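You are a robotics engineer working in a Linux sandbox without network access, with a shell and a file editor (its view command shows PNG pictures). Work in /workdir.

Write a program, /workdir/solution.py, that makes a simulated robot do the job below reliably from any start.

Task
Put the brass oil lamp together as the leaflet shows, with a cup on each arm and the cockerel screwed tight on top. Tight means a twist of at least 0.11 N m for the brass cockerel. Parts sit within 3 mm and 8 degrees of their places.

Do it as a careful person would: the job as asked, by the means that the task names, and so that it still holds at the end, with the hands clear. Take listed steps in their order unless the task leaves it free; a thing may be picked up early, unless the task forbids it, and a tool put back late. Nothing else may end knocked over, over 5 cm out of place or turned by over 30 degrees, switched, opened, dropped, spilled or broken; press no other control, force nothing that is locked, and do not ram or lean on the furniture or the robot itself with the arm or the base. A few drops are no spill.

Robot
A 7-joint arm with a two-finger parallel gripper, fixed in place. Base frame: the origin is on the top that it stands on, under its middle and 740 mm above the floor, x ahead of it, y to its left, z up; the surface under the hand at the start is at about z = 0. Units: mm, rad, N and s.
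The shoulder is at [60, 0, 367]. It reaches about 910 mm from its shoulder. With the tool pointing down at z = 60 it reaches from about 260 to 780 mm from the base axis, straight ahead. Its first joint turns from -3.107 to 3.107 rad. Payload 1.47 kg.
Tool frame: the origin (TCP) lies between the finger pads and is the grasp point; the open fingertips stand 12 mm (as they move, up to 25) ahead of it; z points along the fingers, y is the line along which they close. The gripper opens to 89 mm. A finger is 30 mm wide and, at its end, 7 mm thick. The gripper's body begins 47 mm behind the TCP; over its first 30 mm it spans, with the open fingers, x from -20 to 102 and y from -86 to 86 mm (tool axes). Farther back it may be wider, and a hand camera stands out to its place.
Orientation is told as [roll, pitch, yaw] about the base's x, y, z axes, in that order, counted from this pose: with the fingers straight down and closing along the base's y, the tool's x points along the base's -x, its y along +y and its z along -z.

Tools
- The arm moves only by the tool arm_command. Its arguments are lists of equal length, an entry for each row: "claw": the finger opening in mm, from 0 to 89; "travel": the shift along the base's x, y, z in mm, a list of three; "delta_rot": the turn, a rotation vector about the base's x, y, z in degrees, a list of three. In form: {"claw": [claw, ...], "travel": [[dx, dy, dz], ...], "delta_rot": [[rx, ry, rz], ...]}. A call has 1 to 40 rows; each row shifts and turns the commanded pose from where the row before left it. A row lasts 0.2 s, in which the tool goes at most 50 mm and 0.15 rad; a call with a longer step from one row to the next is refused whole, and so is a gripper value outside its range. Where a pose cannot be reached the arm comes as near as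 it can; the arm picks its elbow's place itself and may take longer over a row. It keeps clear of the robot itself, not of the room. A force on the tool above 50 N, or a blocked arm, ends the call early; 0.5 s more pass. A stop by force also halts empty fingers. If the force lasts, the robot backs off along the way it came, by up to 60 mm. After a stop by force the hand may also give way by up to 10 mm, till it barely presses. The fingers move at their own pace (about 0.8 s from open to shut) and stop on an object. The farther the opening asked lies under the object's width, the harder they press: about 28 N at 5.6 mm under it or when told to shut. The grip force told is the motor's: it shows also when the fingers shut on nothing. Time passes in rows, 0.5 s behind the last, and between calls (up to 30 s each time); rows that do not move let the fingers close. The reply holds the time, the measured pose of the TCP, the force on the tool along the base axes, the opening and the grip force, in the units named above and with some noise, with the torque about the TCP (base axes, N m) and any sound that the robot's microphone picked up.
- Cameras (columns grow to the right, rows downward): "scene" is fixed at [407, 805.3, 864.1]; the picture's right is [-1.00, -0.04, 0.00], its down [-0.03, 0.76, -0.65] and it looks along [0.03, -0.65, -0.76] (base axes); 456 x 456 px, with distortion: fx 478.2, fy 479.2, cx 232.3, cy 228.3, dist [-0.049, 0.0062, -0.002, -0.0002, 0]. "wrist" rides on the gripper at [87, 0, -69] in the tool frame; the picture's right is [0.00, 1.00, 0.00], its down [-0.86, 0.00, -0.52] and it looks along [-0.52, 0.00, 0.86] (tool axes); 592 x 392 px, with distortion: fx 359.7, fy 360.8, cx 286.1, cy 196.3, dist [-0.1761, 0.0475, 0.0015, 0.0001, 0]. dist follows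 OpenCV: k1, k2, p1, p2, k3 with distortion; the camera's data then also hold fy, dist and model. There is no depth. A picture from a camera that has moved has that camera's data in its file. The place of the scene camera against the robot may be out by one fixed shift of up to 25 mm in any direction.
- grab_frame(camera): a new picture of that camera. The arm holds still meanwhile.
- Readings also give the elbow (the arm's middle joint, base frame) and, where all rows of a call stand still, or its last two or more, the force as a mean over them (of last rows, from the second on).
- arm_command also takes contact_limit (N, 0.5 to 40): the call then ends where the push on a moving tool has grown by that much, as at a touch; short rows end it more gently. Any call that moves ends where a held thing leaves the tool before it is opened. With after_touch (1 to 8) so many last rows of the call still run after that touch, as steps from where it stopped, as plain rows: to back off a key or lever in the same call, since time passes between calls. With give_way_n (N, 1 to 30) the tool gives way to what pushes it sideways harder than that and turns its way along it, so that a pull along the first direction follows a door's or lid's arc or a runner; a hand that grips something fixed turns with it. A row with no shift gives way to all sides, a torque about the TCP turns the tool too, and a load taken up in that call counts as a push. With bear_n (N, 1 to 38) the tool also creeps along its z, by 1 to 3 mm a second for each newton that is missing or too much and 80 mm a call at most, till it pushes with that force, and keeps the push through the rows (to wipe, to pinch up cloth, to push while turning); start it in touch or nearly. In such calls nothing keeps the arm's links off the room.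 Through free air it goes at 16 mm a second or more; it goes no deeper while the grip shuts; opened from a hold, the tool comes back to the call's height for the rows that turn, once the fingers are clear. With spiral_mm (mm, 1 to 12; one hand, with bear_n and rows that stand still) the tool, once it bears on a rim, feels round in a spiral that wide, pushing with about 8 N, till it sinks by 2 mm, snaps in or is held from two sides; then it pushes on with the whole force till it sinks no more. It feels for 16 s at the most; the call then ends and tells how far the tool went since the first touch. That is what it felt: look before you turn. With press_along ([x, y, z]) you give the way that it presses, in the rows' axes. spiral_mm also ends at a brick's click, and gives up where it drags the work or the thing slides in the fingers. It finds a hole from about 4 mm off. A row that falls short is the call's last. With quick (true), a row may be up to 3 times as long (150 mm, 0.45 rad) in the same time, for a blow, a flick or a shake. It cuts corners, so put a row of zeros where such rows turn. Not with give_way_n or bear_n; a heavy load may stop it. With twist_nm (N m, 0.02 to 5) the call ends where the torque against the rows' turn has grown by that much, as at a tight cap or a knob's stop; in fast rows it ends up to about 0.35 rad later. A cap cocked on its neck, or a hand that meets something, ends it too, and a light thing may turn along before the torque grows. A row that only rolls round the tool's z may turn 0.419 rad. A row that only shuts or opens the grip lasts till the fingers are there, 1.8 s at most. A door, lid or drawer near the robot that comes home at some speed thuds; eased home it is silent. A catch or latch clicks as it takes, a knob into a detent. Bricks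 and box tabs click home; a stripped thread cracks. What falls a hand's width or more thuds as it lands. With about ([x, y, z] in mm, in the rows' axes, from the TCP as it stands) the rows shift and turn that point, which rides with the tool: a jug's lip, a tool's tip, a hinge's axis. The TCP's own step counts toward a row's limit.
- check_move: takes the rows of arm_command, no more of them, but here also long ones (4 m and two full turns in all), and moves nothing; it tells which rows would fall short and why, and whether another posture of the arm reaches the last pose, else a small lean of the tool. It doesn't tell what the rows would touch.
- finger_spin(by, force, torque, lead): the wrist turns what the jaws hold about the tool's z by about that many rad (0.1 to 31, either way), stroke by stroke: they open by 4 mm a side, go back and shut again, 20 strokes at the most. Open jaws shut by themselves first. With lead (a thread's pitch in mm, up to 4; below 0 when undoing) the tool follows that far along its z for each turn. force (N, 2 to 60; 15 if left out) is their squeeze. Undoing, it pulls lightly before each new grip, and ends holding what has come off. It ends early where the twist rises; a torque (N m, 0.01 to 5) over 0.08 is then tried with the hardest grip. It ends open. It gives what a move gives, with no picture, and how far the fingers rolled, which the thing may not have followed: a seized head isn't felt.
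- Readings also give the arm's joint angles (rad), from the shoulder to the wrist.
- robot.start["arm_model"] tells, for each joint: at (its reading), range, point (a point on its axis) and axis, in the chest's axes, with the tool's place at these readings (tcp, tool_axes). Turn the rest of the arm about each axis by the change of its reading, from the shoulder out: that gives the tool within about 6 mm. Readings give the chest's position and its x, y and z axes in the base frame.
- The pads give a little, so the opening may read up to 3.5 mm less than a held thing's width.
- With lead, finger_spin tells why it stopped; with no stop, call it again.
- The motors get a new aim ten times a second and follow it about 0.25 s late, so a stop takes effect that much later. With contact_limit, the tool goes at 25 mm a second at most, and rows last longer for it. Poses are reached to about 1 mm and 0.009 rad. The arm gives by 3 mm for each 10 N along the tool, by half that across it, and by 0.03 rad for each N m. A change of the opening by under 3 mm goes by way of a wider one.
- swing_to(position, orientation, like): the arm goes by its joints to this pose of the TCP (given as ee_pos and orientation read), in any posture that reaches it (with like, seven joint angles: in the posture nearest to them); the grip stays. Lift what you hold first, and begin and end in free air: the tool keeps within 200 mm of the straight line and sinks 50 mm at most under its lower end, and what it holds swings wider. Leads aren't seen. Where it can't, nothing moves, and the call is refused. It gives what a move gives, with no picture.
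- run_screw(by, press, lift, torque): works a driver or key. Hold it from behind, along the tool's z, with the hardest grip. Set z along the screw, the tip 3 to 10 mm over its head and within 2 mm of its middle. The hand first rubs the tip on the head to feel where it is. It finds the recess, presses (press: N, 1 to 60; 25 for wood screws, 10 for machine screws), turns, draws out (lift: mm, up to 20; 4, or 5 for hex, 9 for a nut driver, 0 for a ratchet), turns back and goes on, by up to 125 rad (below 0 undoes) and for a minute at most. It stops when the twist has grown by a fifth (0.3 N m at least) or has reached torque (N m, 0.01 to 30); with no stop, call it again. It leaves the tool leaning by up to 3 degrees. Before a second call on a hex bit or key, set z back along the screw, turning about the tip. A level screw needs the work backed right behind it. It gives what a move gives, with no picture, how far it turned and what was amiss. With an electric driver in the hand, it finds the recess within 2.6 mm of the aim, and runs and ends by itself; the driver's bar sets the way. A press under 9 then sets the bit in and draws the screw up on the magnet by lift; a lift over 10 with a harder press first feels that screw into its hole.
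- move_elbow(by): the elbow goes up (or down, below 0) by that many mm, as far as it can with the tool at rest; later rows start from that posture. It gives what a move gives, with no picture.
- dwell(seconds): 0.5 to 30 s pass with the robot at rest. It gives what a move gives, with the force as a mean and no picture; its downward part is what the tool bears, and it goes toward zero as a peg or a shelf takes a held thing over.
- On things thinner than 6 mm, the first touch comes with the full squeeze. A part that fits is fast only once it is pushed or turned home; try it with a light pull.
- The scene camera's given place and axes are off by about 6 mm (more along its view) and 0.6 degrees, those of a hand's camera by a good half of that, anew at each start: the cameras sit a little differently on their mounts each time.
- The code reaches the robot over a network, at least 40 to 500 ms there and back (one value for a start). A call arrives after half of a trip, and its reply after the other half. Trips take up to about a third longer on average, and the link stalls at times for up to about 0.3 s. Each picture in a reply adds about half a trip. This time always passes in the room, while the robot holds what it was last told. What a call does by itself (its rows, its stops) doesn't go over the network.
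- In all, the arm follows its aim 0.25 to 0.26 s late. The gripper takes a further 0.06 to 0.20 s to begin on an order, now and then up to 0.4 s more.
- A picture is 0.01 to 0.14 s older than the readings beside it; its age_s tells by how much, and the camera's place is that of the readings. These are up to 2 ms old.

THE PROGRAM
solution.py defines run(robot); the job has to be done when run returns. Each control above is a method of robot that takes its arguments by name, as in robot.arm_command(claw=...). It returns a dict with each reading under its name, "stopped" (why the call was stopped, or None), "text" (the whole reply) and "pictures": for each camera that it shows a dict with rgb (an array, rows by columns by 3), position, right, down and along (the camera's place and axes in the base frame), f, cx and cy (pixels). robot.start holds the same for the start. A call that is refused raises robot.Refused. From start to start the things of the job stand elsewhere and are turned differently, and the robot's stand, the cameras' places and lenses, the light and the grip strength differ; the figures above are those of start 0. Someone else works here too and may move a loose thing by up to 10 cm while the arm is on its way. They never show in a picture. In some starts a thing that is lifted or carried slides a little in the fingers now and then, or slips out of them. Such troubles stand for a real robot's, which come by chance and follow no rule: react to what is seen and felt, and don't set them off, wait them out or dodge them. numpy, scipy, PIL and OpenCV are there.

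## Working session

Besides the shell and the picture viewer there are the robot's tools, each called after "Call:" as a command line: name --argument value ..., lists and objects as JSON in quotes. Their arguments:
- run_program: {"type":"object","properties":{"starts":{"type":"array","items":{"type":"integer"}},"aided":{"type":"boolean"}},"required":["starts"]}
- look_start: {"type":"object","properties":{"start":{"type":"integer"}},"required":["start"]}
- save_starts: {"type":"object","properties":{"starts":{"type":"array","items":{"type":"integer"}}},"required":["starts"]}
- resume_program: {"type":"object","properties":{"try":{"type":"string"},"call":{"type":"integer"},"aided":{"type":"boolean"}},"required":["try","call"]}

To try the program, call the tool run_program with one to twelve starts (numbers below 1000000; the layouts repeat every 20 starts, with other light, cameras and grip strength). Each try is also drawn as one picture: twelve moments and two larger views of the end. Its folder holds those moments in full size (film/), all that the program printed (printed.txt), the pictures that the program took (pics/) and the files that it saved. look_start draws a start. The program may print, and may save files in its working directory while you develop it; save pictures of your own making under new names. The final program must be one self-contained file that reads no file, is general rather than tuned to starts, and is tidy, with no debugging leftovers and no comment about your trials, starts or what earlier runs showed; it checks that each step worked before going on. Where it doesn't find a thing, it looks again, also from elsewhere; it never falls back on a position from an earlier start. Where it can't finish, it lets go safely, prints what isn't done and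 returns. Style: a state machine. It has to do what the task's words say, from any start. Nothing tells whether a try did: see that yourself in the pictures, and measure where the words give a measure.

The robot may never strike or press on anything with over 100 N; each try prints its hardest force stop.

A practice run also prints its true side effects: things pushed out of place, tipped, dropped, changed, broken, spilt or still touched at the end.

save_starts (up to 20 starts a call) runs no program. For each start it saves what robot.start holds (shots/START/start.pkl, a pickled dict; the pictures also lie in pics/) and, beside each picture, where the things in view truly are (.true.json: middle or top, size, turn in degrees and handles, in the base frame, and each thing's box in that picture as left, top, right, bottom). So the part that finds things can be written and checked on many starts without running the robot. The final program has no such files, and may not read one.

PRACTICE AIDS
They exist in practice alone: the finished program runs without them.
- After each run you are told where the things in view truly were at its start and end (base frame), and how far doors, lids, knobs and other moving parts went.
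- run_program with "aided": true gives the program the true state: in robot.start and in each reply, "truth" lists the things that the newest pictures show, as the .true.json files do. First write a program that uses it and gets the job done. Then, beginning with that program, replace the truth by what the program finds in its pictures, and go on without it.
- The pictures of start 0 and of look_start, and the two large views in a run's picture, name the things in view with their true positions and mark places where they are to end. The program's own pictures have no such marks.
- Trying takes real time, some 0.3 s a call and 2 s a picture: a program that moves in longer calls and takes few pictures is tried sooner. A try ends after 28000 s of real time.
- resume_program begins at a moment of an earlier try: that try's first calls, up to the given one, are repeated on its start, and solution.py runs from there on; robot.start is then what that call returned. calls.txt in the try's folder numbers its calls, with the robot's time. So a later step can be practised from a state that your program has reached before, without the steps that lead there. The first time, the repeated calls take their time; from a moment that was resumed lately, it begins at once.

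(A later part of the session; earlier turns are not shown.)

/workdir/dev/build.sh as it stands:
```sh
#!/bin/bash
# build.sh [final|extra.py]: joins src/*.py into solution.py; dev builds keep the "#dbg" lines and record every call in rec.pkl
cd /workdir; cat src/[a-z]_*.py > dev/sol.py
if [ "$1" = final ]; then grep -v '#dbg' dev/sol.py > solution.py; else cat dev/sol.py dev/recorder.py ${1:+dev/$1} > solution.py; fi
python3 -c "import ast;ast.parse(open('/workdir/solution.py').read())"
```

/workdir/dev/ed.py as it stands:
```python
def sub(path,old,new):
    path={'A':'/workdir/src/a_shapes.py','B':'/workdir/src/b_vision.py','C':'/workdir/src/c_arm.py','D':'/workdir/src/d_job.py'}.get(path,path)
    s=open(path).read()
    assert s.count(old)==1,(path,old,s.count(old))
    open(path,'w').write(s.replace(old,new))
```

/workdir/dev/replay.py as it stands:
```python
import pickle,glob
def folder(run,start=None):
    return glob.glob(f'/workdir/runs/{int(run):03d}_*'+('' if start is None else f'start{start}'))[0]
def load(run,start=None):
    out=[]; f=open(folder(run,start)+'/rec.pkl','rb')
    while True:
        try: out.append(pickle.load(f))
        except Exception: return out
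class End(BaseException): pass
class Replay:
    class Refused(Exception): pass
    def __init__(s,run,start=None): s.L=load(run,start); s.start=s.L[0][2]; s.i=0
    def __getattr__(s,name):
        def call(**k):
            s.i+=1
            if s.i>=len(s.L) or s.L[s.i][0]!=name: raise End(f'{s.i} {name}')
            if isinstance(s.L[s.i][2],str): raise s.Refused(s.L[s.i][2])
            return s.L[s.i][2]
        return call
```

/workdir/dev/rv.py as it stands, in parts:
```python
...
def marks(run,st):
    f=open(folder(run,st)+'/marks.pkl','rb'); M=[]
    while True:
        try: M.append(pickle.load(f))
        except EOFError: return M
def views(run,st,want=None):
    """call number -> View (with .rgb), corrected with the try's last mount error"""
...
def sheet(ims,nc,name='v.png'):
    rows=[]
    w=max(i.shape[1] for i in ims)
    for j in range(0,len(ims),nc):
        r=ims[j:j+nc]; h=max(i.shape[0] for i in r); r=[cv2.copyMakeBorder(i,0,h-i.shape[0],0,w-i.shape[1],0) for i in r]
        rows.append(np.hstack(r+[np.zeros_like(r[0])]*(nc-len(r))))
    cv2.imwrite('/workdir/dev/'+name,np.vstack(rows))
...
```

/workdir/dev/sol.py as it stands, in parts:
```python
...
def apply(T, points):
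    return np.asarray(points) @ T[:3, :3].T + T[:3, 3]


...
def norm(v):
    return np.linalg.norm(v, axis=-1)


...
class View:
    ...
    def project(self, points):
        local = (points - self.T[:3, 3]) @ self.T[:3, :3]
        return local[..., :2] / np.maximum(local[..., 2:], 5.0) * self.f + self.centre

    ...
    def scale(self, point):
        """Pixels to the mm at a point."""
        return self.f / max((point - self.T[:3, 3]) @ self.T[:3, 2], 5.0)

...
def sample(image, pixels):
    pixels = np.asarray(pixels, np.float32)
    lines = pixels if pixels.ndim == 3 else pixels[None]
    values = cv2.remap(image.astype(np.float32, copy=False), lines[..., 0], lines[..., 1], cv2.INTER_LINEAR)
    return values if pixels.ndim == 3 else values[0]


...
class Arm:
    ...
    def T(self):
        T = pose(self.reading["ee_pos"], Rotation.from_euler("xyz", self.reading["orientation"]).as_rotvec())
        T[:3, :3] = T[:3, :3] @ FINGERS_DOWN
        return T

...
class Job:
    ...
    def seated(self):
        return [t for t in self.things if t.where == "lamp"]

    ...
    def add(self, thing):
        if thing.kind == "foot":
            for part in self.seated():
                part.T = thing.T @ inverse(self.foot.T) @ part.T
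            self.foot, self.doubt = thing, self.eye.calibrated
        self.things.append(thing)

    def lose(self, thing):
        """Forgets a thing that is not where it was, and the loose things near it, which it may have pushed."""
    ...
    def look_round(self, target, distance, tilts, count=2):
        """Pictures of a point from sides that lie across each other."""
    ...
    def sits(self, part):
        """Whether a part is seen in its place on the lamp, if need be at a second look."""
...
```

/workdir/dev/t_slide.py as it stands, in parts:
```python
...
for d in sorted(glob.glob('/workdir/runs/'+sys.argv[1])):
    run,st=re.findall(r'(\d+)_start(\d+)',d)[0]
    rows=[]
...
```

Call:
run_program --starts '[14,15,16,39]'

```text
start 14: the program ran to its end; ended at 1195 s after 548 calls; force stops 0; side effects: none; picture: runs/018_start14/film.png
truly, at the start (base frame, mm): lamp foot middle [318.0, 202.0, 102.0], turned -11.0 degrees; drip pan middle [636.0, 239.0, 11.0], turned -131.0 degrees; tall column middle [488.0, 77.0, 33.0], turned -150.0 degrees; three-armed branch middle [235.0, -33.0, 13.0], turned -129.0 degrees; oil cup middle [514.0, 300.0, 17.0], turned 88.0 degrees; oil cup middle [525.0, 155.0, 17.0], turned 105.0 degrees; oil cup middle [672.0, 443.0, 17.0], turned -65.0 degrees; round bead middle [391.0, 14.0, 18.0], turned 96.0 degrees; brass cockerel middle [339.0, -125.0, 34.0], turned 118.0 degrees; leaflet middle [674.0, -54.0, 133.0], turned -136.0 degrees
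truly, at the end (base frame, mm): lamp foot middle [319.0, 202.0, 102.0], turned -11.0 degrees; drip pan middle [319.0, 202.0, 51.0], turned -70.0 degrees; tall column middle [318.0, 202.0, 95.0], turned -102.0 degrees; three-armed branch middle [319.0, 186.0, 141.0], turned -180.0 degrees; oil cup middle [374.0, 234.0, 155.0], turned 46.0 degrees; oil cup middle [263.0, 234.0, 155.0], turned -124.0 degrees; oil cup middle [320.0, 138.0, 155.0], turned 66.0 degrees; round bead middle [319.0, 203.0, 172.0], turned -50.0 degrees; brass cockerel middle [320.0, 203.0, 224.0], turned -150.0 degrees; orange t-shirt middle [40.0, -294.0, 24.0]; folded teal t-shirt middle [204.0, -505.0, 31.0], turned -134.0 degrees; folded yellow t-shirt middle [205.0, -502.0, 10.0], turned -136.0 degrees
Looking for the column.
The bead slipped from the fingers.
Looking for the bead.
Looking for the cockerel.
Looking for the cup.
Looking for the cup.
Looking for the column.
Not found: column.
Not found: column.
Not on the lamp: column.
The cockerel is tight.

start 15: the program ran to its end; ended at 1275 s after 523 calls; force stops 0; side effects: none; picture: runs/018_start15/film.png
truly, at the start (base frame, mm): lamp foot middle [521.0, 31.0, 102.0], turned -56.0 degrees; drip pan middle [608.0, 163.0, 11.0], turned -135.0 degrees; tall column middle [344.0, 96.0, 33.0], turned -154.0 degrees; three-armed branch middle [327.0, -136.0, 13.0], turned 1.0 degrees; oil cup middle [842.0, 213.0, 17.0], turned 71.0 degrees; oil cup middle [425.0, 111.0, 17.0], turned -145.0 degrees; oil cup middle [661.0, 292.0, 17.0], turned 14.0 degrees; round bead middle [429.0, -58.0, 18.0], turned -138.0 degrees; brass cockerel middle [249.0, -2.0, 34.0], turned 134.0 degrees; leaflet middle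 [662.0, -120.0, 133.0], turned -135.0 degrees
truly, at the end (base frame, mm): lamp foot middle [521.0, 31.0, 102.0], turned -56.0 degrees; drip pan middle [520.0, 31.0, 51.0], turned -172.0 degrees; tall column middle [521.0, 30.0, 95.0], turned -140.0 degrees; three-armed branch middle [505.0, 31.0, 141.0], turned 90.0 degrees; oil cup middle [554.0, 86.0, 155.0], turned -26.0 degrees; oil cup middle [458.0, 31.0, 155.0], turned -94.0 degrees; oil cup middle [552.0, -25.0, 155.0], turned -151.0 degrees; round bead middle [521.0, 31.0, 172.0], turned -55.0 degrees; brass cockerel middle [521.0, 32.0, 224.0], turned -91.0 degrees; leaflet middle [662.0, -120.0, 133.0], turned -135.0 degrees
Looking for the column.
The branch slipped from the fingers.
Looking for the branch.
Looking for the bead.
Looking for the cockerel.
Looking for the cup.
Looking for the cup.
The lamp is assembled.

start 16: the program ran to its end; ended at 1085 s after 509 calls; force stops 0; side effects: none; picture: runs/018_start16/film.png
truly, at the start (base frame, mm): lamp foot middle [247.0, -331.0, 102.0], turned 149.0 degrees; drip pan middle [230.0, -133.0, 11.0], turned 6.0 degrees; tall column middle [51.0, -361.0, 33.0], turned 41.0 degrees; three-armed branch middle [300.0, -589.0, 13.0], turned 3.0 degrees; oil cup middle [367.0, -48.0, 17.0], turned -166.0 degrees; oil cup middle [-15.0, -164.0, 17.0], turned -22.0 degrees; oil cup middle [308.0, 132.0, 17.0], turned -141.0 degrees; round bead middle [123.0, -285.0, 18.0], turned 89.0 degrees; brass cockerel middle [165.0, -480.0, 34.0], turned 1.0 degrees; leaflet middle [495.0, -333.0, 133.0], turned -90.0 degrees
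truly, at the end (base frame, mm): lamp foot middle [247.0, -331.0, 102.0], turned 149.0 degrees; drip pan middle [246.0, -331.0, 51.0], turned 16.0 degrees; tall column middle [247.0, -331.0, 95.0], turned 113.0 degrees; three-armed branch middle [258.0, -320.0, 141.0], turned -45.0 degrees; oil cup middle [291.0, -287.0, 155.0], turned 173.0 degrees; oil cup middle [263.0, -394.0, 155.0], turned 12.0 degrees; oil cup middle [184.0, -315.0, 155.0], turned -4.0 degrees; round bead middle [246.0, -331.0, 172.0], turned 148.0 degrees; brass cockerel middle [247.0, -332.0, 224.0], turned 102.0 degrees; leaflet middle [495.0, -333.0, 133.0], turned -90.0 degrees
Looking for the column.
Looking for the bead.
Looking for the cockerel.
Looking for the cup.
Looking for the cup.
Looking for the cup.
The lamp is assembled.

start 39: the program ran to its end; ended at 1109 s after 507 calls; force stops 0; side effects: none; picture: runs/018_start39/film.png
truly, at the start (base frame, mm): lamp foot middle [448.0, 291.0, 102.0], turned 169.0 degrees; drip pan middle [185.0, 336.0, 11.0], turned 4.0 degrees; tall column middle [506.0, 181.0, 33.0], turned 165.0 degrees; three-armed branch middle [639.0, 259.0, 13.0], turned 9.0 degrees; oil cup middle [302.0, 123.0, 17.0], turned 22.0 degrees; oil cup middle [-51.0, 291.0, 17.0], turned -126.0 degrees; oil cup middle [26.0, 307.0, 17.0], turned 93.0 degrees; round bead middle [201.0, 117.0, 18.0], turned 96.0 degrees; brass cockerel middle [638.0, 125.0, 34.0], turned 27.0 degrees; leaflet middle [391.0, 528.0, 133.0], turned 2.0 degrees
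truly, at the end (base frame, mm): lamp foot middle [446.0, 290.0, 102.0], turned 169.0 degrees; drip pan middle [445.0, 291.0, 51.0], turned -1.0 degrees; tall column middle [446.0, 291.0, 95.0], turned 154.0 degrees; three-armed branch middle [432.0, 299.0, 141.0], turned 60.0 degrees; oil cup middle [445.0, 226.0, 155.0], turned -83.0 degrees; oil cup middle [500.0, 323.0, 155.0], turned 154.0 degrees; oil cup middle [389.0, 322.0, 155.0], turned 104.0 degrees; round bead middle [445.0, 291.0, 172.0], turned -91.0 degrees; brass cockerel middle [446.0, 292.0, 224.0], turned -94.0 degrees; leaflet middle [391.0, 528.0, 133.0], turned 2.0 degrees
Looking for the column.
Looking for the bead.
Looking for the cockerel.
Looking for the cup.
Looking for the cup.
The lamp is assembled.
```

```bash
cd /workdir && grep -n -A16 "INSPECT" runs/018_start14/log.txt | grep -v guess | cut -c1-170 | head -30; for s in 14 15 16 39; do echo == $s; grep -E "TROUBLE|SLIPPED|nudge|PUT_DOWN|heading|DROP" runs/018_start$s/log.txt | grep -v DROPPED | cut -c1-100; done
```

```text
341:[450] INSPECT cup 959.5
342-[457] pan [0.98] [ 0.55 -0.12 39.66] [ 0.02 -0.03  0.87]
343-[457] branch [0.91] [  0.25   0.08 128.  ] [-0.52  0.16  0.38]
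344-[457] column [0.] [ 0.  0. 62.] [0. 0. 0.]
345-[463] column [0.] [ 0.  0. 62.] [0. 0. 0.]
346-[463] SEARCH cup 978.5
== 14
[27] [635.72 239.12   0.19] (26, 40) heading [-256.   40.] True [0.16 0.93 0.02 1.46 0.84 1.   0.95]
[57] [488.09  77.02   0.19] (28, 40) heading [-256.   40.] True [-0.12  0.45  0.    2.15  0.79  1.  
[67] PRACTICE DROP [487.4  57.5  59.1]
[83] [449.75  48.1   18.67] (38, np.float64(-70.00000000000001)) heading [-159.   25.] True [ 0.17  
[116] [222.55 -22.46  -0.04] (27.4, 28) heading [-159.   28.] True [-0.18 -0.    0.19  2.92 -0.25  0
[144] [390.99  14.39   0.37] (32, 15) heading [-124.   15.] True [ 0.04  0.2   0.07  2.58 -0.39  0.5
[150] SLIPPED [390.9  14.5  96.2] chest axes: [[1.0, 0.0, 0.0], [0.0, 1.0, 0.0], [0.0, 0.0, 1.
[167] [383.3   -8.73  15.66] (33, np.float64(70.0)) heading [-108.  -20.] True [-0.28  0.18  0.1   2
[184]   nudge [ 0.01  0.34 43.92] [-1.0, -3.5, -0.2] chest axes: [[1.0, 0.0, 0.0], [0.0, 1.0, 0.0], 
[199] [ 338.62 -123.49    0.34] (10, 0) heading [-62.  -0.] True [-0.28 -0.08 -0.15  2.84 -0.03  0.3
[211] PRACTICE DROP [440.1  45.1  57.9]
[228] [414.09  34.13  17.24] (29.6, np.float64(-76.0)) heading [-94.  24.] True [ 0.23  0.3   0.06  
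[320] [672.37 443.14  -0.08] (46, 15) heading [19. 15.] True [ 0.45  1.2   0.37  0.97 -0.56  0.81 -2
[333] PRACTICE DROP [439.6  45.3  58.5]
[347] [514.09 300.18   0.29] (46, 15) heading [-122.   15.] True [ 0.62  0.76 -0.    1.62 -0.12  1. 
[358] PRACTICE DROP [514.  300.5  58.2]
[374] [506.57 319.64  10.74] (46, 30) heading [-50. -37.] True [ 0.3   0.79  0.06  1.65  0.65  1.06 
[402] [524.64 154.9   -0.  ] (46, 15) heading [-194.   15.] True [ 0.29  0.6  -0.03  1.91  0.19  0.8
[430] [435.53  22.44  10.49] (46, 30) heading [ 60. -37.] True [ 0.79  0.61 -0.47  2.07 -0.16  1.03 
== 15
[35] [608.86 163.78  -0.13] (26, 40) heading [-93.  40.] True [ 0.54  1.   -0.03  1.3  -0.57  1.31 -
[67] [344.68  96.36  -0.06] (28, 40) heading [-111.   40.] True [ 0.58  0.32  0.01  2.34 -0.42  1.12
[77] PRACTICE DROP [543.8 202.6  59. ]
[93] [575.38 174.33  18.41] (38, np.float64(-70.00000000000001)) heading [-54.  25.] True [ 0.5   0.
[129] [ 327.37 -152.26   -0.12] (27.4, 28) heading [-269.   28.] True [-0.69  0.26 -0.01  2.53  0.54
[135] SLIPPED [ 327.4 -150.3   89.2] stopped in row 5: the held thing left the tool; the commande
[150] [ 327.49 -153.39   -0.34] (27.4, 28) heading [-149.   28.] True [-0.41  0.26  0.08  2.54 -0.58
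[182] [429.04 -57.49  -0.2 ] (32, 15) heading [-232.   15.] True [-0.2   0.3  -0.02  2.41  0.28  0.6
[193] PRACTICE DROP [543.4 202.1  57.6]
[210] [509.18 190.27  14.88] (33, np.float64(-90.0)) heading [-219.   -1.] True [ 0.38  0.52 -0.01  
[242] [248.04  -1.27   0.3 ] (10, 20) heading [-225.   20.] True [-0.3  -0.25  0.13  2.97  0.34  0.7
[252] PRACTICE DROP [543.7 201.2  58.8]
[268] [572.41 150.9   14.27] (10, -55) heading [-60.  25.] True [ 0.49  0.57 -0.    2.   -0.71  0.68
[378] [842.08 212.81  -0.37] (46, 30) heading [ 2. 30.] True [ 0.15  1.29  0.25  0.89 -0.65  0.52 -2
[392] PRACTICE DROP [543.1 201.6  57.9]
[406] [660.78 291.91  -0.27] (46, 15) heading [-73.  15.] True [ 0.54  1.05 -0.01  1.12 -0.28  1.05 
[417] PRACTICE DROP [ 379.4 -104.    58.3]
[435] [557.38 184.65  10.41] (46, 30) heading [-247.  -36.] True [ 0.64  0.67 -0.02  1.86 -0.8   0.9
[465] [378.43 -86.71  10.94] (46, 30) heading [-81. -38.] True [-1.18  0.49  0.56  2.31  0.26  0.9  
[494] [425.15 111.01  -0.2 ] (46, 15) heading [-81.  15.] True [ 0.29  0.29  0.07  2.48 -0.59  0.51 
== 16
[27] [ 228.77 -133.      0.05] (26, 40) heading [-180.   40.] True [-0.42  0.3   0.    2.57 -0.33  0
[57] [  51.25 -360.61    0.05] (28, 40) heading [14. 40.] True [-1.89  0.35 -0.03  2.31  0.68  1.04 
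[67] PRACTICE DROP [ 108.4 -420.    58.6]
[83] [ 150.29 -411.56   18.29] (38, np.float64(-70.00000000000001)) heading [ 6. 24.] True [-1.49  0
[100]   nudge [ -0.65  -2.   136.08] [-2.9, -0.9, -2.9] chest axes: [[1.0, 0.0, 0.0], [0.0, 1.0, 0.0
[121] [ 300.54 -604.88   -0.08] (27.4, 28) heading [-147.   28.] True [-1.04  0.93 -0.02  1.41 -0.63
[152] [ 122.19 -284.86    0.22] (32, 15) heading [22. 15.] True [-1.34  0.07 -0.08  2.78  0.66  0.44
[163] PRACTICE DROP [ 108.9 -420.3   57.7]
[179] [  97.64 -422.67   15.21] (33, np.float64(70.0)) heading [ 28. -19.] True [-1.35  0.16  0.01  
[209] [ 165.7  -480.      0.32] (10, 0) heading [ 1. -0.] True [-1.36  0.4   0.01  2.16 -0.01  0.59 
[219] PRACTICE DROP [ 108.8 -421.1   58.1]
[237] [  77.45 -438.23   17.3 ] (29.6, np.float64(-91.0)) heading [-213.   10.] True [-1.48  0.47  0
[366] [  -3.98 -248.62   -0.46] (46, 15) heading [85. 15.] True [-1.88  0.08  0.07  2.77 -0.08  0.56
[377] PRACTICE DROP [  51.4 -360.8   57.8]
[392] [307.92 131.9   -0.28] (46, 15) heading [-116.   15.] True [ 0.48  0.12  0.07  2.71 -0.29  0.5
[404] PRACTICE DROP [ 165.4 -480.4   57.5]
[421] [  74.14 -356.41   10.17] (46, 30) heading [-150.  -38.] True [-2.25  0.53  0.42  2.18  0.27  
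[449] [366.63 -48.41  -0.03] (46, 15) heading [-141.   15.] True [-0.15  0.18  0.07  2.63 -0.37  0.5
[481] [ 181.8  -488.54   10.35] (46, 30) heading [-218.  -37.] True [-1.14  0.43 -0.32  2.33  1.78  
== 39
[28] [185.19 336.01  -0.09] (26, 40) heading [-42.  40.] True [ 1.46  0.48  0.05  2.25 -0.67  1.   -
[59] [506.33 181.39   0.24] (28, 40) heading [-241.   40.] True [0.1  0.57 0.02 1.94 0.73 1.06 0.67]
[70] PRACTICE DROP [471.  124.8  59.3]
[86] [440.76 147.65  18.24] (38, np.float64(-70.00000000000001)) heading [-216.   24.] True [ 0.22  
[103]   nudge [  1.45  -1.22 130.2 ] [2.9, -2.4, -1.3] chest axes: [[1.0, 0.0, 0.0], [0.0, 1.0, 0.0]
[109]   nudge [-0.66 -0.97 -0.57] [0.2, -0.3, -2.1] stopped in row 8: it sank and bears again, or is
[122] [641.3  243.1   -0.44] (27.4, -28) heading [-81. -28.] True [ 0.24  0.86  0.04  1.54  0.66  0.
[151] [201.06 116.8    0.1 ] (32, 15) heading [-149.   15.] True [ 0.29 -0.15  0.43  3.02  0.21  0.5
[162] PRACTICE DROP [470.  124.9  58.1]
[176] [488.32 104.63   0.05] (32, 15) heading [-153.   15.] True [ 0.28  0.48 -0.02  2.1  -0.07  0.8
[203] [639.05 125.81   0.33] (10, 0) heading [-153.   -0.] True [ 0.27  0.67 -0.07  1.7   0.07  0.78
[213] PRACTICE DROP [470.8 124.9  58.2]
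[231] [445.41 149.06  14.61] (10, -70) heading [-224.    8.] True [ 0.3   0.36 -0.05  2.32  0.25  0.
[337] [-51.31 291.49  -0.34] (46, 15) heading [-61.  15.] True [ 1.58  0.22  0.35  2.57 -0.2   0.62 
[348] PRACTICE DROP [470.3 125.3  57.9]
[364] [ 25.62 306.98  -0.24] (46, 15) heading [-81.  15.] True [ 1.63  0.2   0.05  2.58 -0.03  0.62 
[375] PRACTICE DROP [105.1 322.   58.2]
[391] [ 88.66 313.03  10.37] (46, 30) heading [ 41. -37.] True [ 0.55  0.59  0.68  2.22 -0.05  1.03 
[419] [301.93 123.06  -0.47] (46, 15) heading [-135.   15.] True [ 0.52  0.11 -0.02  2.72 -0.13  0.5
[451] [465.48 145.35   9.89] (46, np.float64(-56.99999999999999)) heading [-270.   10.] False [0.24 
[458] PUT_DOWN cup 1014.7
[475] [469.42 124.24  -0.42] (46, 15) heading [-225.   15.] True [ 0.23  0.41 -0.02  2.25  0.39  0.6
```

```bash
cd /workdir/dev && cat > /tmp/e4.py <<'EOF'
import sys; sys.path.insert(0,'/workdir/dev')
from ed import sub
sub('D','''self.look_round(part.middle, 230, (20, 35, 5, -10), 3)''','''self.look_round(part.middle, 230, (35, 45, 20, 5), 3)''')
sub('D','''        """Checks that every part sits on the lamp, and takes the hand clear."""''','''        """Checks the branch, the cockerel and the cups, which hide and hold the rest, and takes the hand clear."""''')
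sub('D','''        for thing in self.seated():
            if not self.sits(thing):
                return self.lose(thing)
        if not self.tight:''','''        for thing in self.seated():
            if thing.kind in ("branch", "cockerel", "cup") and not self.sits(thing):
                return self.lose(thing)
        if not self.tight:''')
EOF
python3 /tmp/e4.py; ./build.sh; ls /workdir /workdir/shots | head -60; ls /workdir/runs/017_start20 /workdir/runs/017_start20/film
```

```text
/workdir:
dev
pics
runs
shots
solution.py
src
start0

/workdir/shots:
0
1
10
11
12
13
14
15
16
17
18
19
2
3
4
5
6
7
8
9
/workdir/runs/017_start20:
calls.txt
film
film.png
log.txt
marks.pkl
pics
printed.txt
rec.pkl
solution.py

/workdir/runs/017_start20/film:
00_0s.png
01_42s.png
02_75s.png
03_100s.png
04_139s.png
05_178s.png
06_244s.png
07_303s.png
08_379s.png
09_475s.png
10_595s.png
11_700s.png
```

```bash
cd /workdir/dev && export OMP_NUM_THREADS=1 && cat > leaf.py <<'EOF'
from rv import *
import glob,re
ims=[]; seen=set()
for d in sorted(glob.glob('/workdir/runs/01[3-8]_*'),reverse=True):
    run,st=re.findall(r'(\d+)_start(\d+)',d)[0]
    if int(st)%20 in seen: continue
    try: M=marks(run,st)
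    except Exception: continue
    Lf=M[-1]['leaflet']
    V,eye=views(run,st,range(0,120))
    W,H=424,318
    x,u=np.meshgrid(np.linspace(-212,212,W),np.linspace(1,0,H))
    P=apply(Lf,np.dstack([x,u*175,u*265]))
    best=max(V.values(),key=lambda v:(sample(v.inside,v.project(P[::10,::10])).mean()**3)*v.scale(P[H//2,W//2])*abs((v.T[:3,3]-P[H//2,W//2])@Lf[:3,:3]@[0,-.83,.55])/norm(v.T[:3,3]-P[H//2,W//2]))
    im=(sample(best.tone,best.project(P))**2).clip(0,255).astype(np.uint8)[...,::-1].copy()
    cv2.putText(im,st,(5,20),0,.7,(0,0,255),2); ims.append(im); seen.add(int(st)%20)
print(sorted(seen)); sheet(ims,4)
EOF
python3 leaf.py
```

```text
[0, 1, 2, 3, 4, 5, 6, 7, 8, 10, 11, 12, 13, 14, 15, 16, 17, 19]
```

View /workdir/dev/v.png

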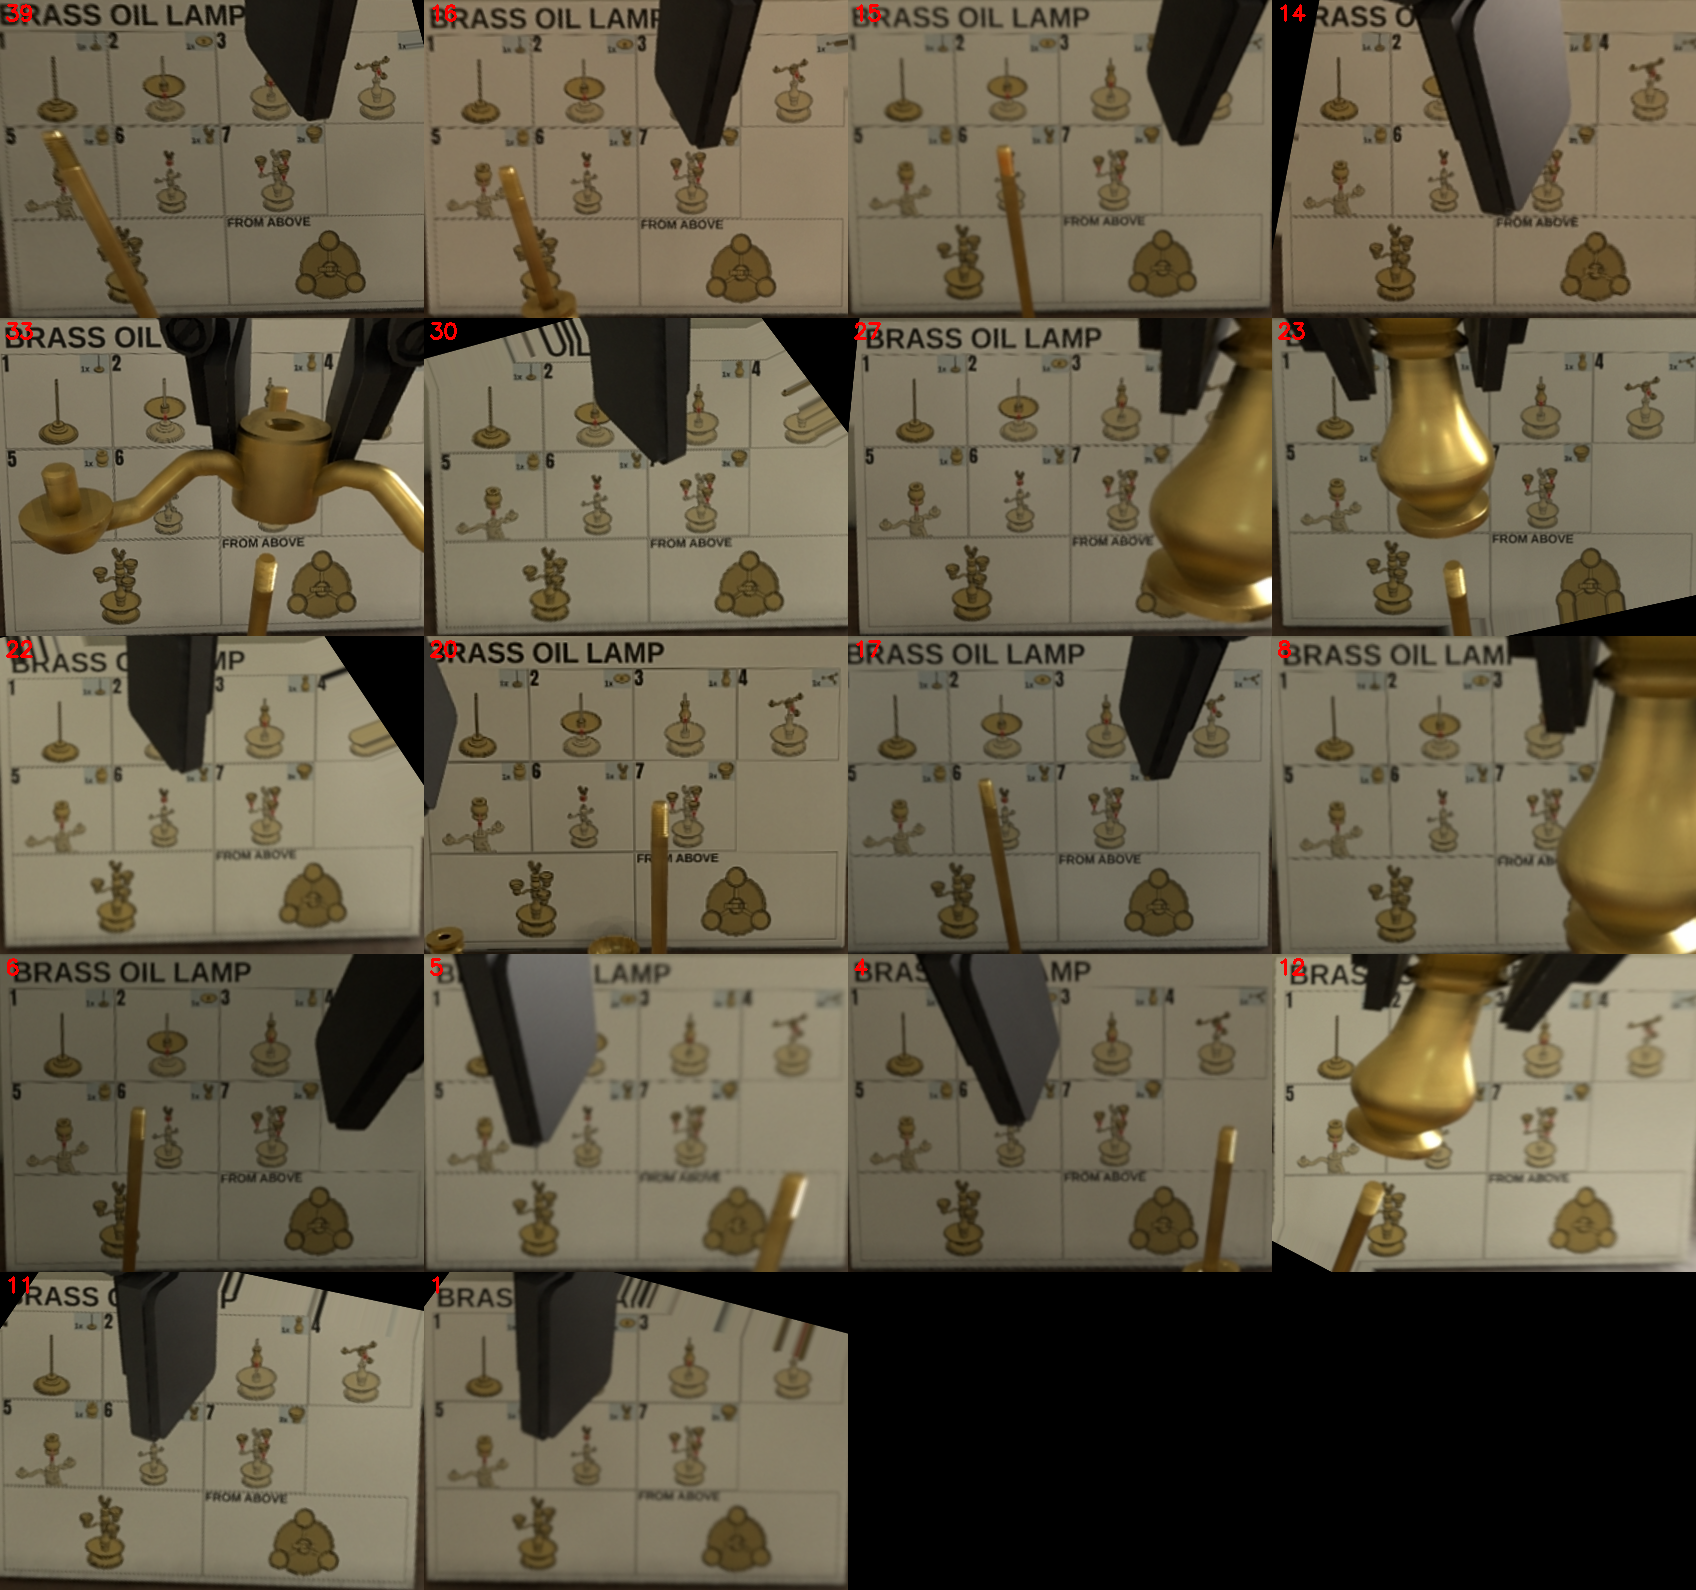

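Call:
run_program --starts '[41,44,45,46,48,49,51,52,57,58,59,50]'

```text
start 41: the program ran to its end; ended at 713 s after 337 calls; force stops 0; side effects: none; picture: runs/019_start41/film.png
truly, at the start (base frame, mm): lamp foot middle [324.0, 154.0, 102.0], turned 163.0 degrees; drip pan middle [605.0, 116.0, 11.0], turned -129.0 degrees; tall column middle [523.0, 24.0, 33.0], turned -79.0 degrees; three-armed branch middle [273.0, -241.0, 13.0], turned -28.0 degrees; oil cup middle [434.0, 41.0, 17.0], turned 147.0 degrees; oil cup middle [666.0, 300.0, 17.0], turned -69.0 degrees; oil cup middle [475.0, 211.0, 17.0], turned 100.0 degrees; round bead middle [378.0, -143.0, 18.0], turned -27.0 degrees; brass cockerel middle [418.0, -36.0, 34.0], turned -36.0 degrees; leaflet middle [664.0, -101.0, 133.0], turned -133.0 degrees; orange t-shirt middle [5.0, -330.0, 24.0]; folded teal t-shirt middle [169.0, -541.0, 31.0], turned -134.0 degrees; folded yellow t-shirt middle [170.0, -537.0, 10.0], turned -136.0 degrees
truly, at the end (base frame, mm): lamp foot middle [325.0, 155.0, 102.0], turned 163.0 degrees; drip pan middle [325.0, 155.0, 51.0], turned -163.0 degrees; tall column middle [325.0, 154.0, 95.0], turned -98.0 degrees; three-armed branch middle [333.0, 169.0, 141.0], turned -31.0 degrees; oil cup middle [357.0, 100.0, 155.0], turned 160.0 degrees; oil cup middle [358.0, 211.0, 155.0], turned 88.0 degrees; oil cup middle [261.0, 157.0, 155.0], turned -58.0 degrees; round bead middle [325.0, 155.0, 172.0], turned 33.0 degrees; brass cockerel middle [324.0, 155.0, 224.0], turned -17.0 degrees
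The lamp is assembled.

start 44: the program ran to its end; ended at 741 s after 351 calls; force stops 0; side effects: none; picture: runs/019_start44/film.png
truly, at the start (base frame, mm): lamp foot middle [445.0, 104.0, 102.0], turned 32.0 degrees; drip pan middle [649.0, 230.0, 11.0], turned 24.0 degrees; tall column middle [322.0, 56.0, 33.0], turned -121.0 degrees; three-armed branch middle [378.0, -91.0, 13.0], turned -168.0 degrees; oil cup middle [430.0, 317.0, 17.0], turned 15.0 degrees; oil cup middle [559.0, 437.0, 17.0], turned 156.0 degrees; oil cup middle [735.0, 375.0, 17.0], turned 6.0 degrees; round bead middle [514.0, -36.0, 18.0], turned 110.0 degrees; brass cockerel middle [222.0, 18.0, 34.0], turned -152.0 degrees
truly, at the end (base frame, mm): lamp foot middle [445.0, 104.0, 102.0], turned 32.0 degrees; drip pan middle [445.0, 104.0, 51.0], turned -28.0 degrees; tall column middle [446.0, 105.0, 95.0], turned -59.0 degrees; three-armed branch middle [442.0, 89.0, 141.0], turned 165.0 degrees; oil cup middle [430.0, 43.0, 155.0], turned -29.0 degrees; oil cup middle [400.0, 149.0, 155.0], turned 142.0 degrees; oil cup middle [508.0, 121.0, 155.0], turned -149.0 degrees; round bead middle [446.0, 104.0, 172.0], turned 141.0 degrees; brass cockerel middle [445.0, 106.0, 224.0], turned -77.0 degrees; leaflet middle [721.0, -37.0, 133.0], turned -136.0 degrees
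Looking for the column.
The lamp is assembled.

start 45: the program ran to its end; ended at 846 s after 353 calls; force stops 0; side effects: none; picture: runs/019_start45/film.png
truly, at the start (base frame, mm): lamp foot middle [390.0, 198.0, 102.0], turned 65.0 degrees; drip pan middle [587.0, 111.0, 11.0], turned -44.0 degrees; tall column middle [455.0, 311.0, 33.0], turned -57.0 degrees; three-armed branch middle [242.0, -170.0, 13.0], turned 117.0 degrees; oil cup middle [502.0, -11.0, 17.0], turned -37.0 degrees; oil cup middle [675.0, 280.0, 17.0], turned 48.0 degrees; oil cup middle [752.0, 355.0, 17.0], turned 125.0 degrees; round bead middle [339.0, 52.0, 18.0], turned -150.0 degrees; brass cockerel middle [367.0, -25.0, 34.0], turned 74.0 degrees; leaflet middle [650.0, -120.0, 133.0], turned -133.0 degrees
truly, at the end (base frame, mm): lamp foot middle [391.0, 197.0, 102.0], turned 65.0 degrees; drip pan middle [391.0, 196.0, 51.0], turned -89.0 degrees; tall column middle [391.0, 197.0, 95.0], turned -35.0 degrees; three-armed branch middle [399.0, 183.0, 141.0], turned -150.0 degrees; oil cup middle [327.0, 197.0, 155.0], turned 33.0 degrees; oil cup middle [424.0, 141.0, 155.0], turned 126.0 degrees; oil cup middle [423.0, 252.0, 155.0], turned -81.0 degrees; round bead middle [391.0, 197.0, 172.0], turned -167.0 degrees; brass cockerel middle [391.0, 196.0, 224.0], turned 103.0 degrees; leaflet middle [650.0, -120.0, 133.0], turned -133.0 degrees
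The pan slipped from the fingers.
Looking for the pan.
The lamp is assembled.

start 46: the program ran to its end; ended at 690 s after 326 calls; force stops 0; side effects: none; picture: runs/019_start46/film.png
truly, at the start (base frame, mm): lamp foot middle [444.0, 51.0, 102.0], turned -122.0 degrees; drip pan middle [747.0, 166.0, 11.0], turned -16.0 degrees; tall column middle [536.0, 159.0, 33.0], turned -123.0 degrees; three-armed branch middle [257.0, -98.0, 13.0], turned 113.0 degrees; oil cup middle [776.0, 394.0, 17.0], turned 119.0 degrees; oil cup middle [491.0, 241.0, 17.0], turned -28.0 degrees; oil cup middle [678.0, 374.0, 17.0], turned 52.0 degrees; round bead middle [360.0, 133.0, 18.0], turned -143.0 degrees; brass cockerel middle [146.0, -241.0, 34.0], turned -126.0 degrees; leaflet middle [565.0, -173.0, 133.0], turned -126.0 degrees
truly, at the end (base frame, mm): lamp foot middle [444.0, 51.0, 102.0], turned -122.0 degrees; drip pan middle [443.0, 51.0, 51.0], turned -113.0 degrees; tall column middle [444.0, 51.0, 95.0], turned -149.0 degrees; three-armed branch middle [444.0, 35.0, 141.0], turned 180.0 degrees; oil cup middle [499.0, 84.0, 155.0], turned -26.0 degrees; oil cup middle [444.0, -13.0, 155.0], turned -42.0 degrees; oil cup middle [389.0, 84.0, 155.0], turned 12.0 degrees; round bead middle [444.0, 51.0, 172.0], turned -135.0 degrees; brass cockerel middle [443.0, 52.0, 224.0], turned -62.0 degrees; leaflet middle [565.0, -173.0, 133.0], turned -126.0 degrees
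The lamp is assembled.

start 48: the program ran to its end; ended at 692 s after 320 calls; force stops 0; side effects: none; picture: runs/019_start48/film.png
truly, at the start (base frame, mm): lamp foot middle [356.0, 201.0, 102.0], turned -121.0 degrees; drip pan middle [596.0, 211.0, 11.0], turned 39.0 degrees; tall column middle [365.0, -94.0, 33.0], turned -87.0 degrees; three-armed branch middle [483.0, 52.0, 13.0], turned 41.0 degrees; oil cup middle [452.0, 383.0, 17.0], turned 111.0 degrees; oil cup middle [743.0, 444.0, 17.0], turned 119.0 degrees; oil cup middle [783.0, 348.0, 17.0], turned 97.0 degrees; round bead middle [320.0, 26.0, 18.0], turned -115.0 degrees; brass cockerel middle [216.0, -212.0, 34.0], turned -114.0 degrees; leaflet middle [692.0, -87.0, 133.0], turned -134.0 degrees
truly, at the end (base frame, mm): lamp foot middle [357.0, 202.0, 102.0], turned -121.0 degrees; drip pan middle [357.0, 202.0, 51.0], turned 98.0 degrees; tall column middle [357.0, 202.0, 95.0], turned -60.0 degrees; three-armed branch middle [342.0, 206.0, 141.0], turned 75.0 degrees; oil cup middle [374.0, 140.0, 155.0], turned 101.0 degrees; oil cup middle [402.0, 247.0, 155.0], turned -11.0 degrees; oil cup middle [295.0, 218.0, 155.0], turned 39.0 degrees; round bead middle [358.0, 202.0, 172.0], turned -63.0 degrees; brass cockerel middle [357.0, 203.0, 224.0], turned -77.0 degrees
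The lamp is assembled.

start 49: the program ran to its end; ended at 1237 s after 514 calls; force stops 0; side effects: none; picture: runs/019_start49/film.png
truly, at the start (base frame, mm): lamp foot middle [276.0, 365.0, 102.0], turned -90.0 degrees; drip pan middle [339.0, 599.0, 11.0], turned 10.0 degrees; tall column middle [393.0, 240.0, 33.0], turned -65.0 degrees; three-armed branch middle [92.0, 382.0, 13.0], turned -83.0 degrees; oil cup middle [389.0, 323.0, 17.0], turned -13.0 degrees; oil cup middle [213.0, 545.0, 17.0], turned 50.0 degrees; oil cup middle [161.0, 712.0, 17.0], turned -147.0 degrees; round bead middle [88.0, 512.0, 18.0], turned -143.0 degrees; brass cockerel middle [49.0, 240.0, 34.0], turned -39.0 degrees; leaflet middle [551.0, 396.0, 133.0], turned -90.0 degrees
truly, at the end (base frame, mm): lamp foot middle [276.0, 365.0, 102.0], turned -90.0 degrees; drip pan middle [277.0, 365.0, 51.0], turned 61.0 degrees; tall column middle [276.0, 365.0, 95.0], turned -53.0 degrees; three-armed branch middle [293.0, 365.0, 141.0], turned -90.0 degrees; oil cup middle [389.0, 323.0, 17.0], turned -13.0 degrees; oil cup middle [213.0, 545.0, 17.0], turned 50.0 degrees; oil cup middle [161.0, 712.0, 17.0], turned -147.0 degrees; round bead middle [277.0, 365.0, 172.0], turned -158.0 degrees; brass cockerel middle [49.0, 240.0, 34.0], turned -39.0 degrees
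Looking for the cockerel.
Looking for the cockerel.
Looking for the cockerel.
Looking for the cockerel.
Looking for the cockerel.
Looking for the cockerel.
Looking for the cockerel.
Looking for the cockerel.
Looking for the cockerel.
Looking for the cockerel.
Looking for the cockerel.
Looking for the cockerel.
Looking for the cockerel.
Looking for the cockerel.
Looking for the cockerel.
Not on the lamp: cockerel, cup, cup, cup.
The cockerel is not screwed tight.

start 51: the program ran to its end; ended at 712 s after 333 calls; force stops 0; side effects: none; picture: runs/019_start51/film.png
truly, at the start (base frame, mm): lamp foot middle [311.0, 190.0, 102.0], turned 157.0 degrees; drip pan middle [634.0, 208.0, 11.0], turned -132.0 degrees; tall column middle [457.0, -66.0, 33.0], turned 140.0 degrees; three-armed branch middle [476.0, 87.0, 13.0], turned 104.0 degrees; oil cup middle [440.0, 270.0, 17.0], turned -105.0 degrees; oil cup middle [803.0, 291.0, 17.0], turned 17.0 degrees; oil cup middle [620.0, 408.0, 17.0], turned -37.0 degrees; brass cockerel middle [264.0, -111.0, 34.0], turned -166.0 degrees
truly, at the end (base frame, mm): lamp foot middle [311.0, 191.0, 102.0], turned 157.0 degrees; drip pan middle [312.0, 192.0, 51.0], turned -173.0 degrees; tall column middle [312.0, 191.0, 95.0], turned 141.0 degrees; three-armed branch middle [298.0, 184.0, 141.0], turned 120.0 degrees; oil cup middle [256.0, 160.0, 155.0], turned -42.0 degrees; oil cup middle [367.0, 160.0, 155.0], turned 140.0 degrees; oil cup middle [312.0, 256.0, 155.0], turned 105.0 degrees; round bead middle [312.0, 192.0, 172.0], turned 15.0 degrees; brass cockerel middle [312.0, 192.0, 224.0], turned -119.0 degrees
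Looking for the bead.
The lamp is assembled.

start 52: the program ran to its end; ended at 731 s after 326 calls; force stops 0; side effects: none; picture: runs/019_start52/film.png
truly, at the start (base frame, mm): lamp foot middle [509.0, 80.0, 102.0], turned 125.0 degrees; drip pan middle [504.0, 462.0, 11.0], turned 147.0 degrees; tall column middle [376.0, -108.0, 33.0], turned 53.0 degrees; three-armed branch middle [269.0, 102.0, 13.0], turned 87.0 degrees; oil cup middle [448.0, 236.0, 17.0], turned -62.0 degrees; oil cup middle [543.0, 297.0, 17.0], turned 74.0 degrees; oil cup middle [591.0, 192.0, 17.0], turned 26.0 degrees; round bead middle [320.0, -61.0, 18.0], turned -168.0 degrees; brass cockerel middle [229.0, -147.0, 34.0], turned 71.0 degrees
truly, at the end (base frame, mm): lamp foot middle [510.0, 80.0, 102.0], turned 125.0 degrees; drip pan middle [509.0, 81.0, 51.0], turned 60.0 degrees; tall column middle [510.0, 80.0, 95.0], turned 110.0 degrees; three-armed branch middle [509.0, 96.0, 141.0], turned 0.0 degrees; oil cup middle [453.0, 49.0, 155.0], turned 68.0 degrees; oil cup middle [565.0, 47.0, 155.0], turned 58.0 degrees; oil cup middle [509.0, 144.0, 155.0], turned 5.0 degrees; round bead middle [510.0, 80.0, 172.0], turned -76.0 degrees; brass cockerel middle [509.0, 79.0, 224.0], turned 58.0 degrees; leaflet middle [524.0, -205.0, 133.0], turned -129.0 degrees
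The lamp is assembled.

start 57: the program ran to its end; ended at 777 s after 399 calls; force stops 0; side effects: none; picture: runs/019_start57/film.png
truly, at the start (base frame, mm): lamp foot middle [489.0, 30.0, 102.0], turned 51.0 degrees; drip pan middle [477.0, 272.0, 11.0], turned 137.0 degrees; tall column middle [587.0, 194.0, 33.0], turned 95.0 degrees; three-armed branch middle [308.0, -106.0, 13.0], turned 27.0 degrees; oil cup middle [309.0, 166.0, 17.0], turned 151.0 degrees; oil cup middle [449.0, 428.0, 17.0], turned -155.0 degrees; oil cup middle [723.0, 185.0, 17.0], turned -145.0 degrees; round bead middle [214.0, -6.0, 18.0], turned 90.0 degrees; brass cockerel middle [186.0, -188.0, 34.0], turned -103.0 degrees; leaflet middle [607.0, -118.0, 133.0], turned -137.0 degrees
truly, at the end (base frame, mm): lamp foot middle [490.0, 30.0, 102.0], turned 51.0 degrees; drip pan middle [491.0, 29.0, 51.0], turned 89.0 degrees; tall column middle [490.0, 29.0, 95.0], turned 40.0 degrees; three-armed branch middle [491.0, 46.0, 141.0], turned 0.0 degrees; oil cup middle [436.0, -2.0, 155.0], turned -47.0 degrees; oil cup middle [491.0, 94.0, 155.0], turned -57.0 degrees; oil cup middle [547.0, -2.0, 155.0], turned -101.0 degrees; round bead middle [490.0, 29.0, 172.0], turned -148.0 degrees; brass cockerel middle [491.0, 31.0, 224.0], turned -106.0 degrees; leaflet middle [607.0, -118.0, 133.0], turned -137.0 degrees
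The column slipped from the fingers.
Looking for the column.
The bead slipped from the fingers.
Looking for the bead.
The lamp is assembled.

start 58: the program ran to its end; ended at 999 s after 450 calls; force stops 0; side effects: none; picture: runs/019_start58/film.png
truly, at the start (base frame, mm): lamp foot middle [591.0, -188.0, 102.0], turned 12.0 degrees; drip pan middle [332.0, -246.0, 11.0], turned 107.0 degrees; oil cup middle [847.0, -277.0, 17.0], turned 101.0 degrees; oil cup middle [731.0, -311.0, 17.0], turned 167.0 degrees; oil cup middle [735.0, -191.0, 17.0], turned -144.0 degrees; round bead middle [435.0, -79.0, 18.0], turned 108.0 degrees; brass cockerel middle [311.0, -19.0, 34.0], turned 79.0 degrees
truly, at the end (base frame, mm): lamp foot middle [592.0, -188.0, 102.0], turned 12.0 degrees; drip pan middle [592.0, -189.0, 51.0], turned 169.0 degrees; tall column middle [592.0, -189.0, 95.0], turned -36.0 degrees; three-armed branch middle [600.0, -174.0, 141.0], turned -30.0 degrees; oil cup middle [528.0, -189.0, 155.0], turned -33.0 degrees; oil cup middle [625.0, -244.0, 155.0], turned -96.0 degrees; oil cup middle [624.0, -133.0, 155.0], turned 168.0 degrees; round bead middle [592.0, -188.0, 172.0], turned 176.0 degrees; brass cockerel middle [591.0, -189.0, 224.0], turned 28.0 degrees; leaflet middle [496.0, -480.0, 133.0], turned 172.0 degrees
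Looking for the pan.
The cup slipped from the fingers.
Looking for the cup.
LOWER: the cockerel does not go to its seat
The cup slipped from the fingers.
The lamp is assembled.

start 59: the program ran to its end; ended at 920 s after 377 calls; force stops 0; side effects: none; picture: runs/019_start59/film.png
truly, at the start (base frame, mm): lamp foot middle [448.0, 291.0, 102.0], turned 169.0 degrees; drip pan middle [185.0, 336.0, 11.0], turned 4.0 degrees; tall column middle [506.0, 181.0, 33.0], turned 165.0 degrees; three-armed branch middle [639.0, 259.0, 13.0], turned 9.0 degrees; oil cup middle [302.0, 123.0, 17.0], turned 22.0 degrees; oil cup middle [-51.0, 291.0, 17.0], turned -126.0 degrees; oil cup middle [26.0, 307.0, 17.0], turned 93.0 degrees; brass cockerel middle [638.0, 125.0, 34.0], turned 27.0 degrees
truly, at the end (base frame, mm): lamp foot middle [448.0, 291.0, 102.0], turned 169.0 degrees; drip pan middle [448.0, 292.0, 51.0], turned 2.0 degrees; tall column middle [448.0, 291.0, 95.0], turned 171.0 degrees; three-armed branch middle [435.0, 299.0, 141.0], turned 61.0 degrees; oil cup middle [503.0, 325.0, 155.0], turned 15.0 degrees; oil cup middle [449.0, 228.0, 155.0], turned 119.0 degrees; oil cup middle [393.0, 323.0, 155.0], turned 117.0 degrees; round bead middle [448.0, 292.0, 172.0], turned -9.0 degrees; brass cockerel middle [447.0, 290.0, 224.0], turned 43.0 degrees; leaflet middle [391.0, 528.0, 133.0], turned 2.0 degrees
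Looking for the column.
The cup slipped from the fingers.
Looking for the cup.
The lamp is assembled.

start 50: the program ran to its end; ended at 1599 s after 831 calls; force stops 0; side effects: none; picture: runs/019_start50/film.png
truly, at the start (base frame, mm): lamp foot middle [284.0, 50.0, 102.0], turned -101.0 degrees; drip pan middle [640.0, 173.0, 11.0], turned 114.0 degrees; tall column middle [399.0, -23.0, 33.0], turned 2.0 degrees; three-armed branch middle [290.0, -250.0, 13.0], turned -72.0 degrees; oil cup middle [743.0, 426.0, 17.0], turned -146.0 degrees; oil cup middle [600.0, 341.0, 17.0], turned 18.0 degrees; oil cup middle [442.0, 215.0, 17.0], turned 55.0 degrees; round bead middle [462.0, -4.0, 18.0], turned 135.0 degrees; brass cockerel middle [159.0, -198.0, 34.0], turned -161.0 degrees
truly, at the end (base frame, mm): lamp foot middle [285.0, 51.0, 102.0], turned -101.0 degrees; drip pan middle [285.0, 52.0, 51.0], turned 57.0 degrees; tall column middle [285.0, 51.0, 95.0], turned -26.0 degrees; three-armed branch middle [294.0, 65.0, 141.0], turned -31.0 degrees; oil cup middle [319.0, 107.0, 155.0], turned 74.0 degrees; oil cup middle [316.0, -4.0, 155.0], turned -118.0 degrees; oil cup middle [442.0, 215.0, 17.0], turned 59.0 degrees; round bead middle [285.0, 52.0, 172.0], turned -162.0 degrees; brass cockerel middle [286.0, 51.0, 224.0], turned 163.0 degrees
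Not on the lamp: cup.
The cockerel is tight.
```

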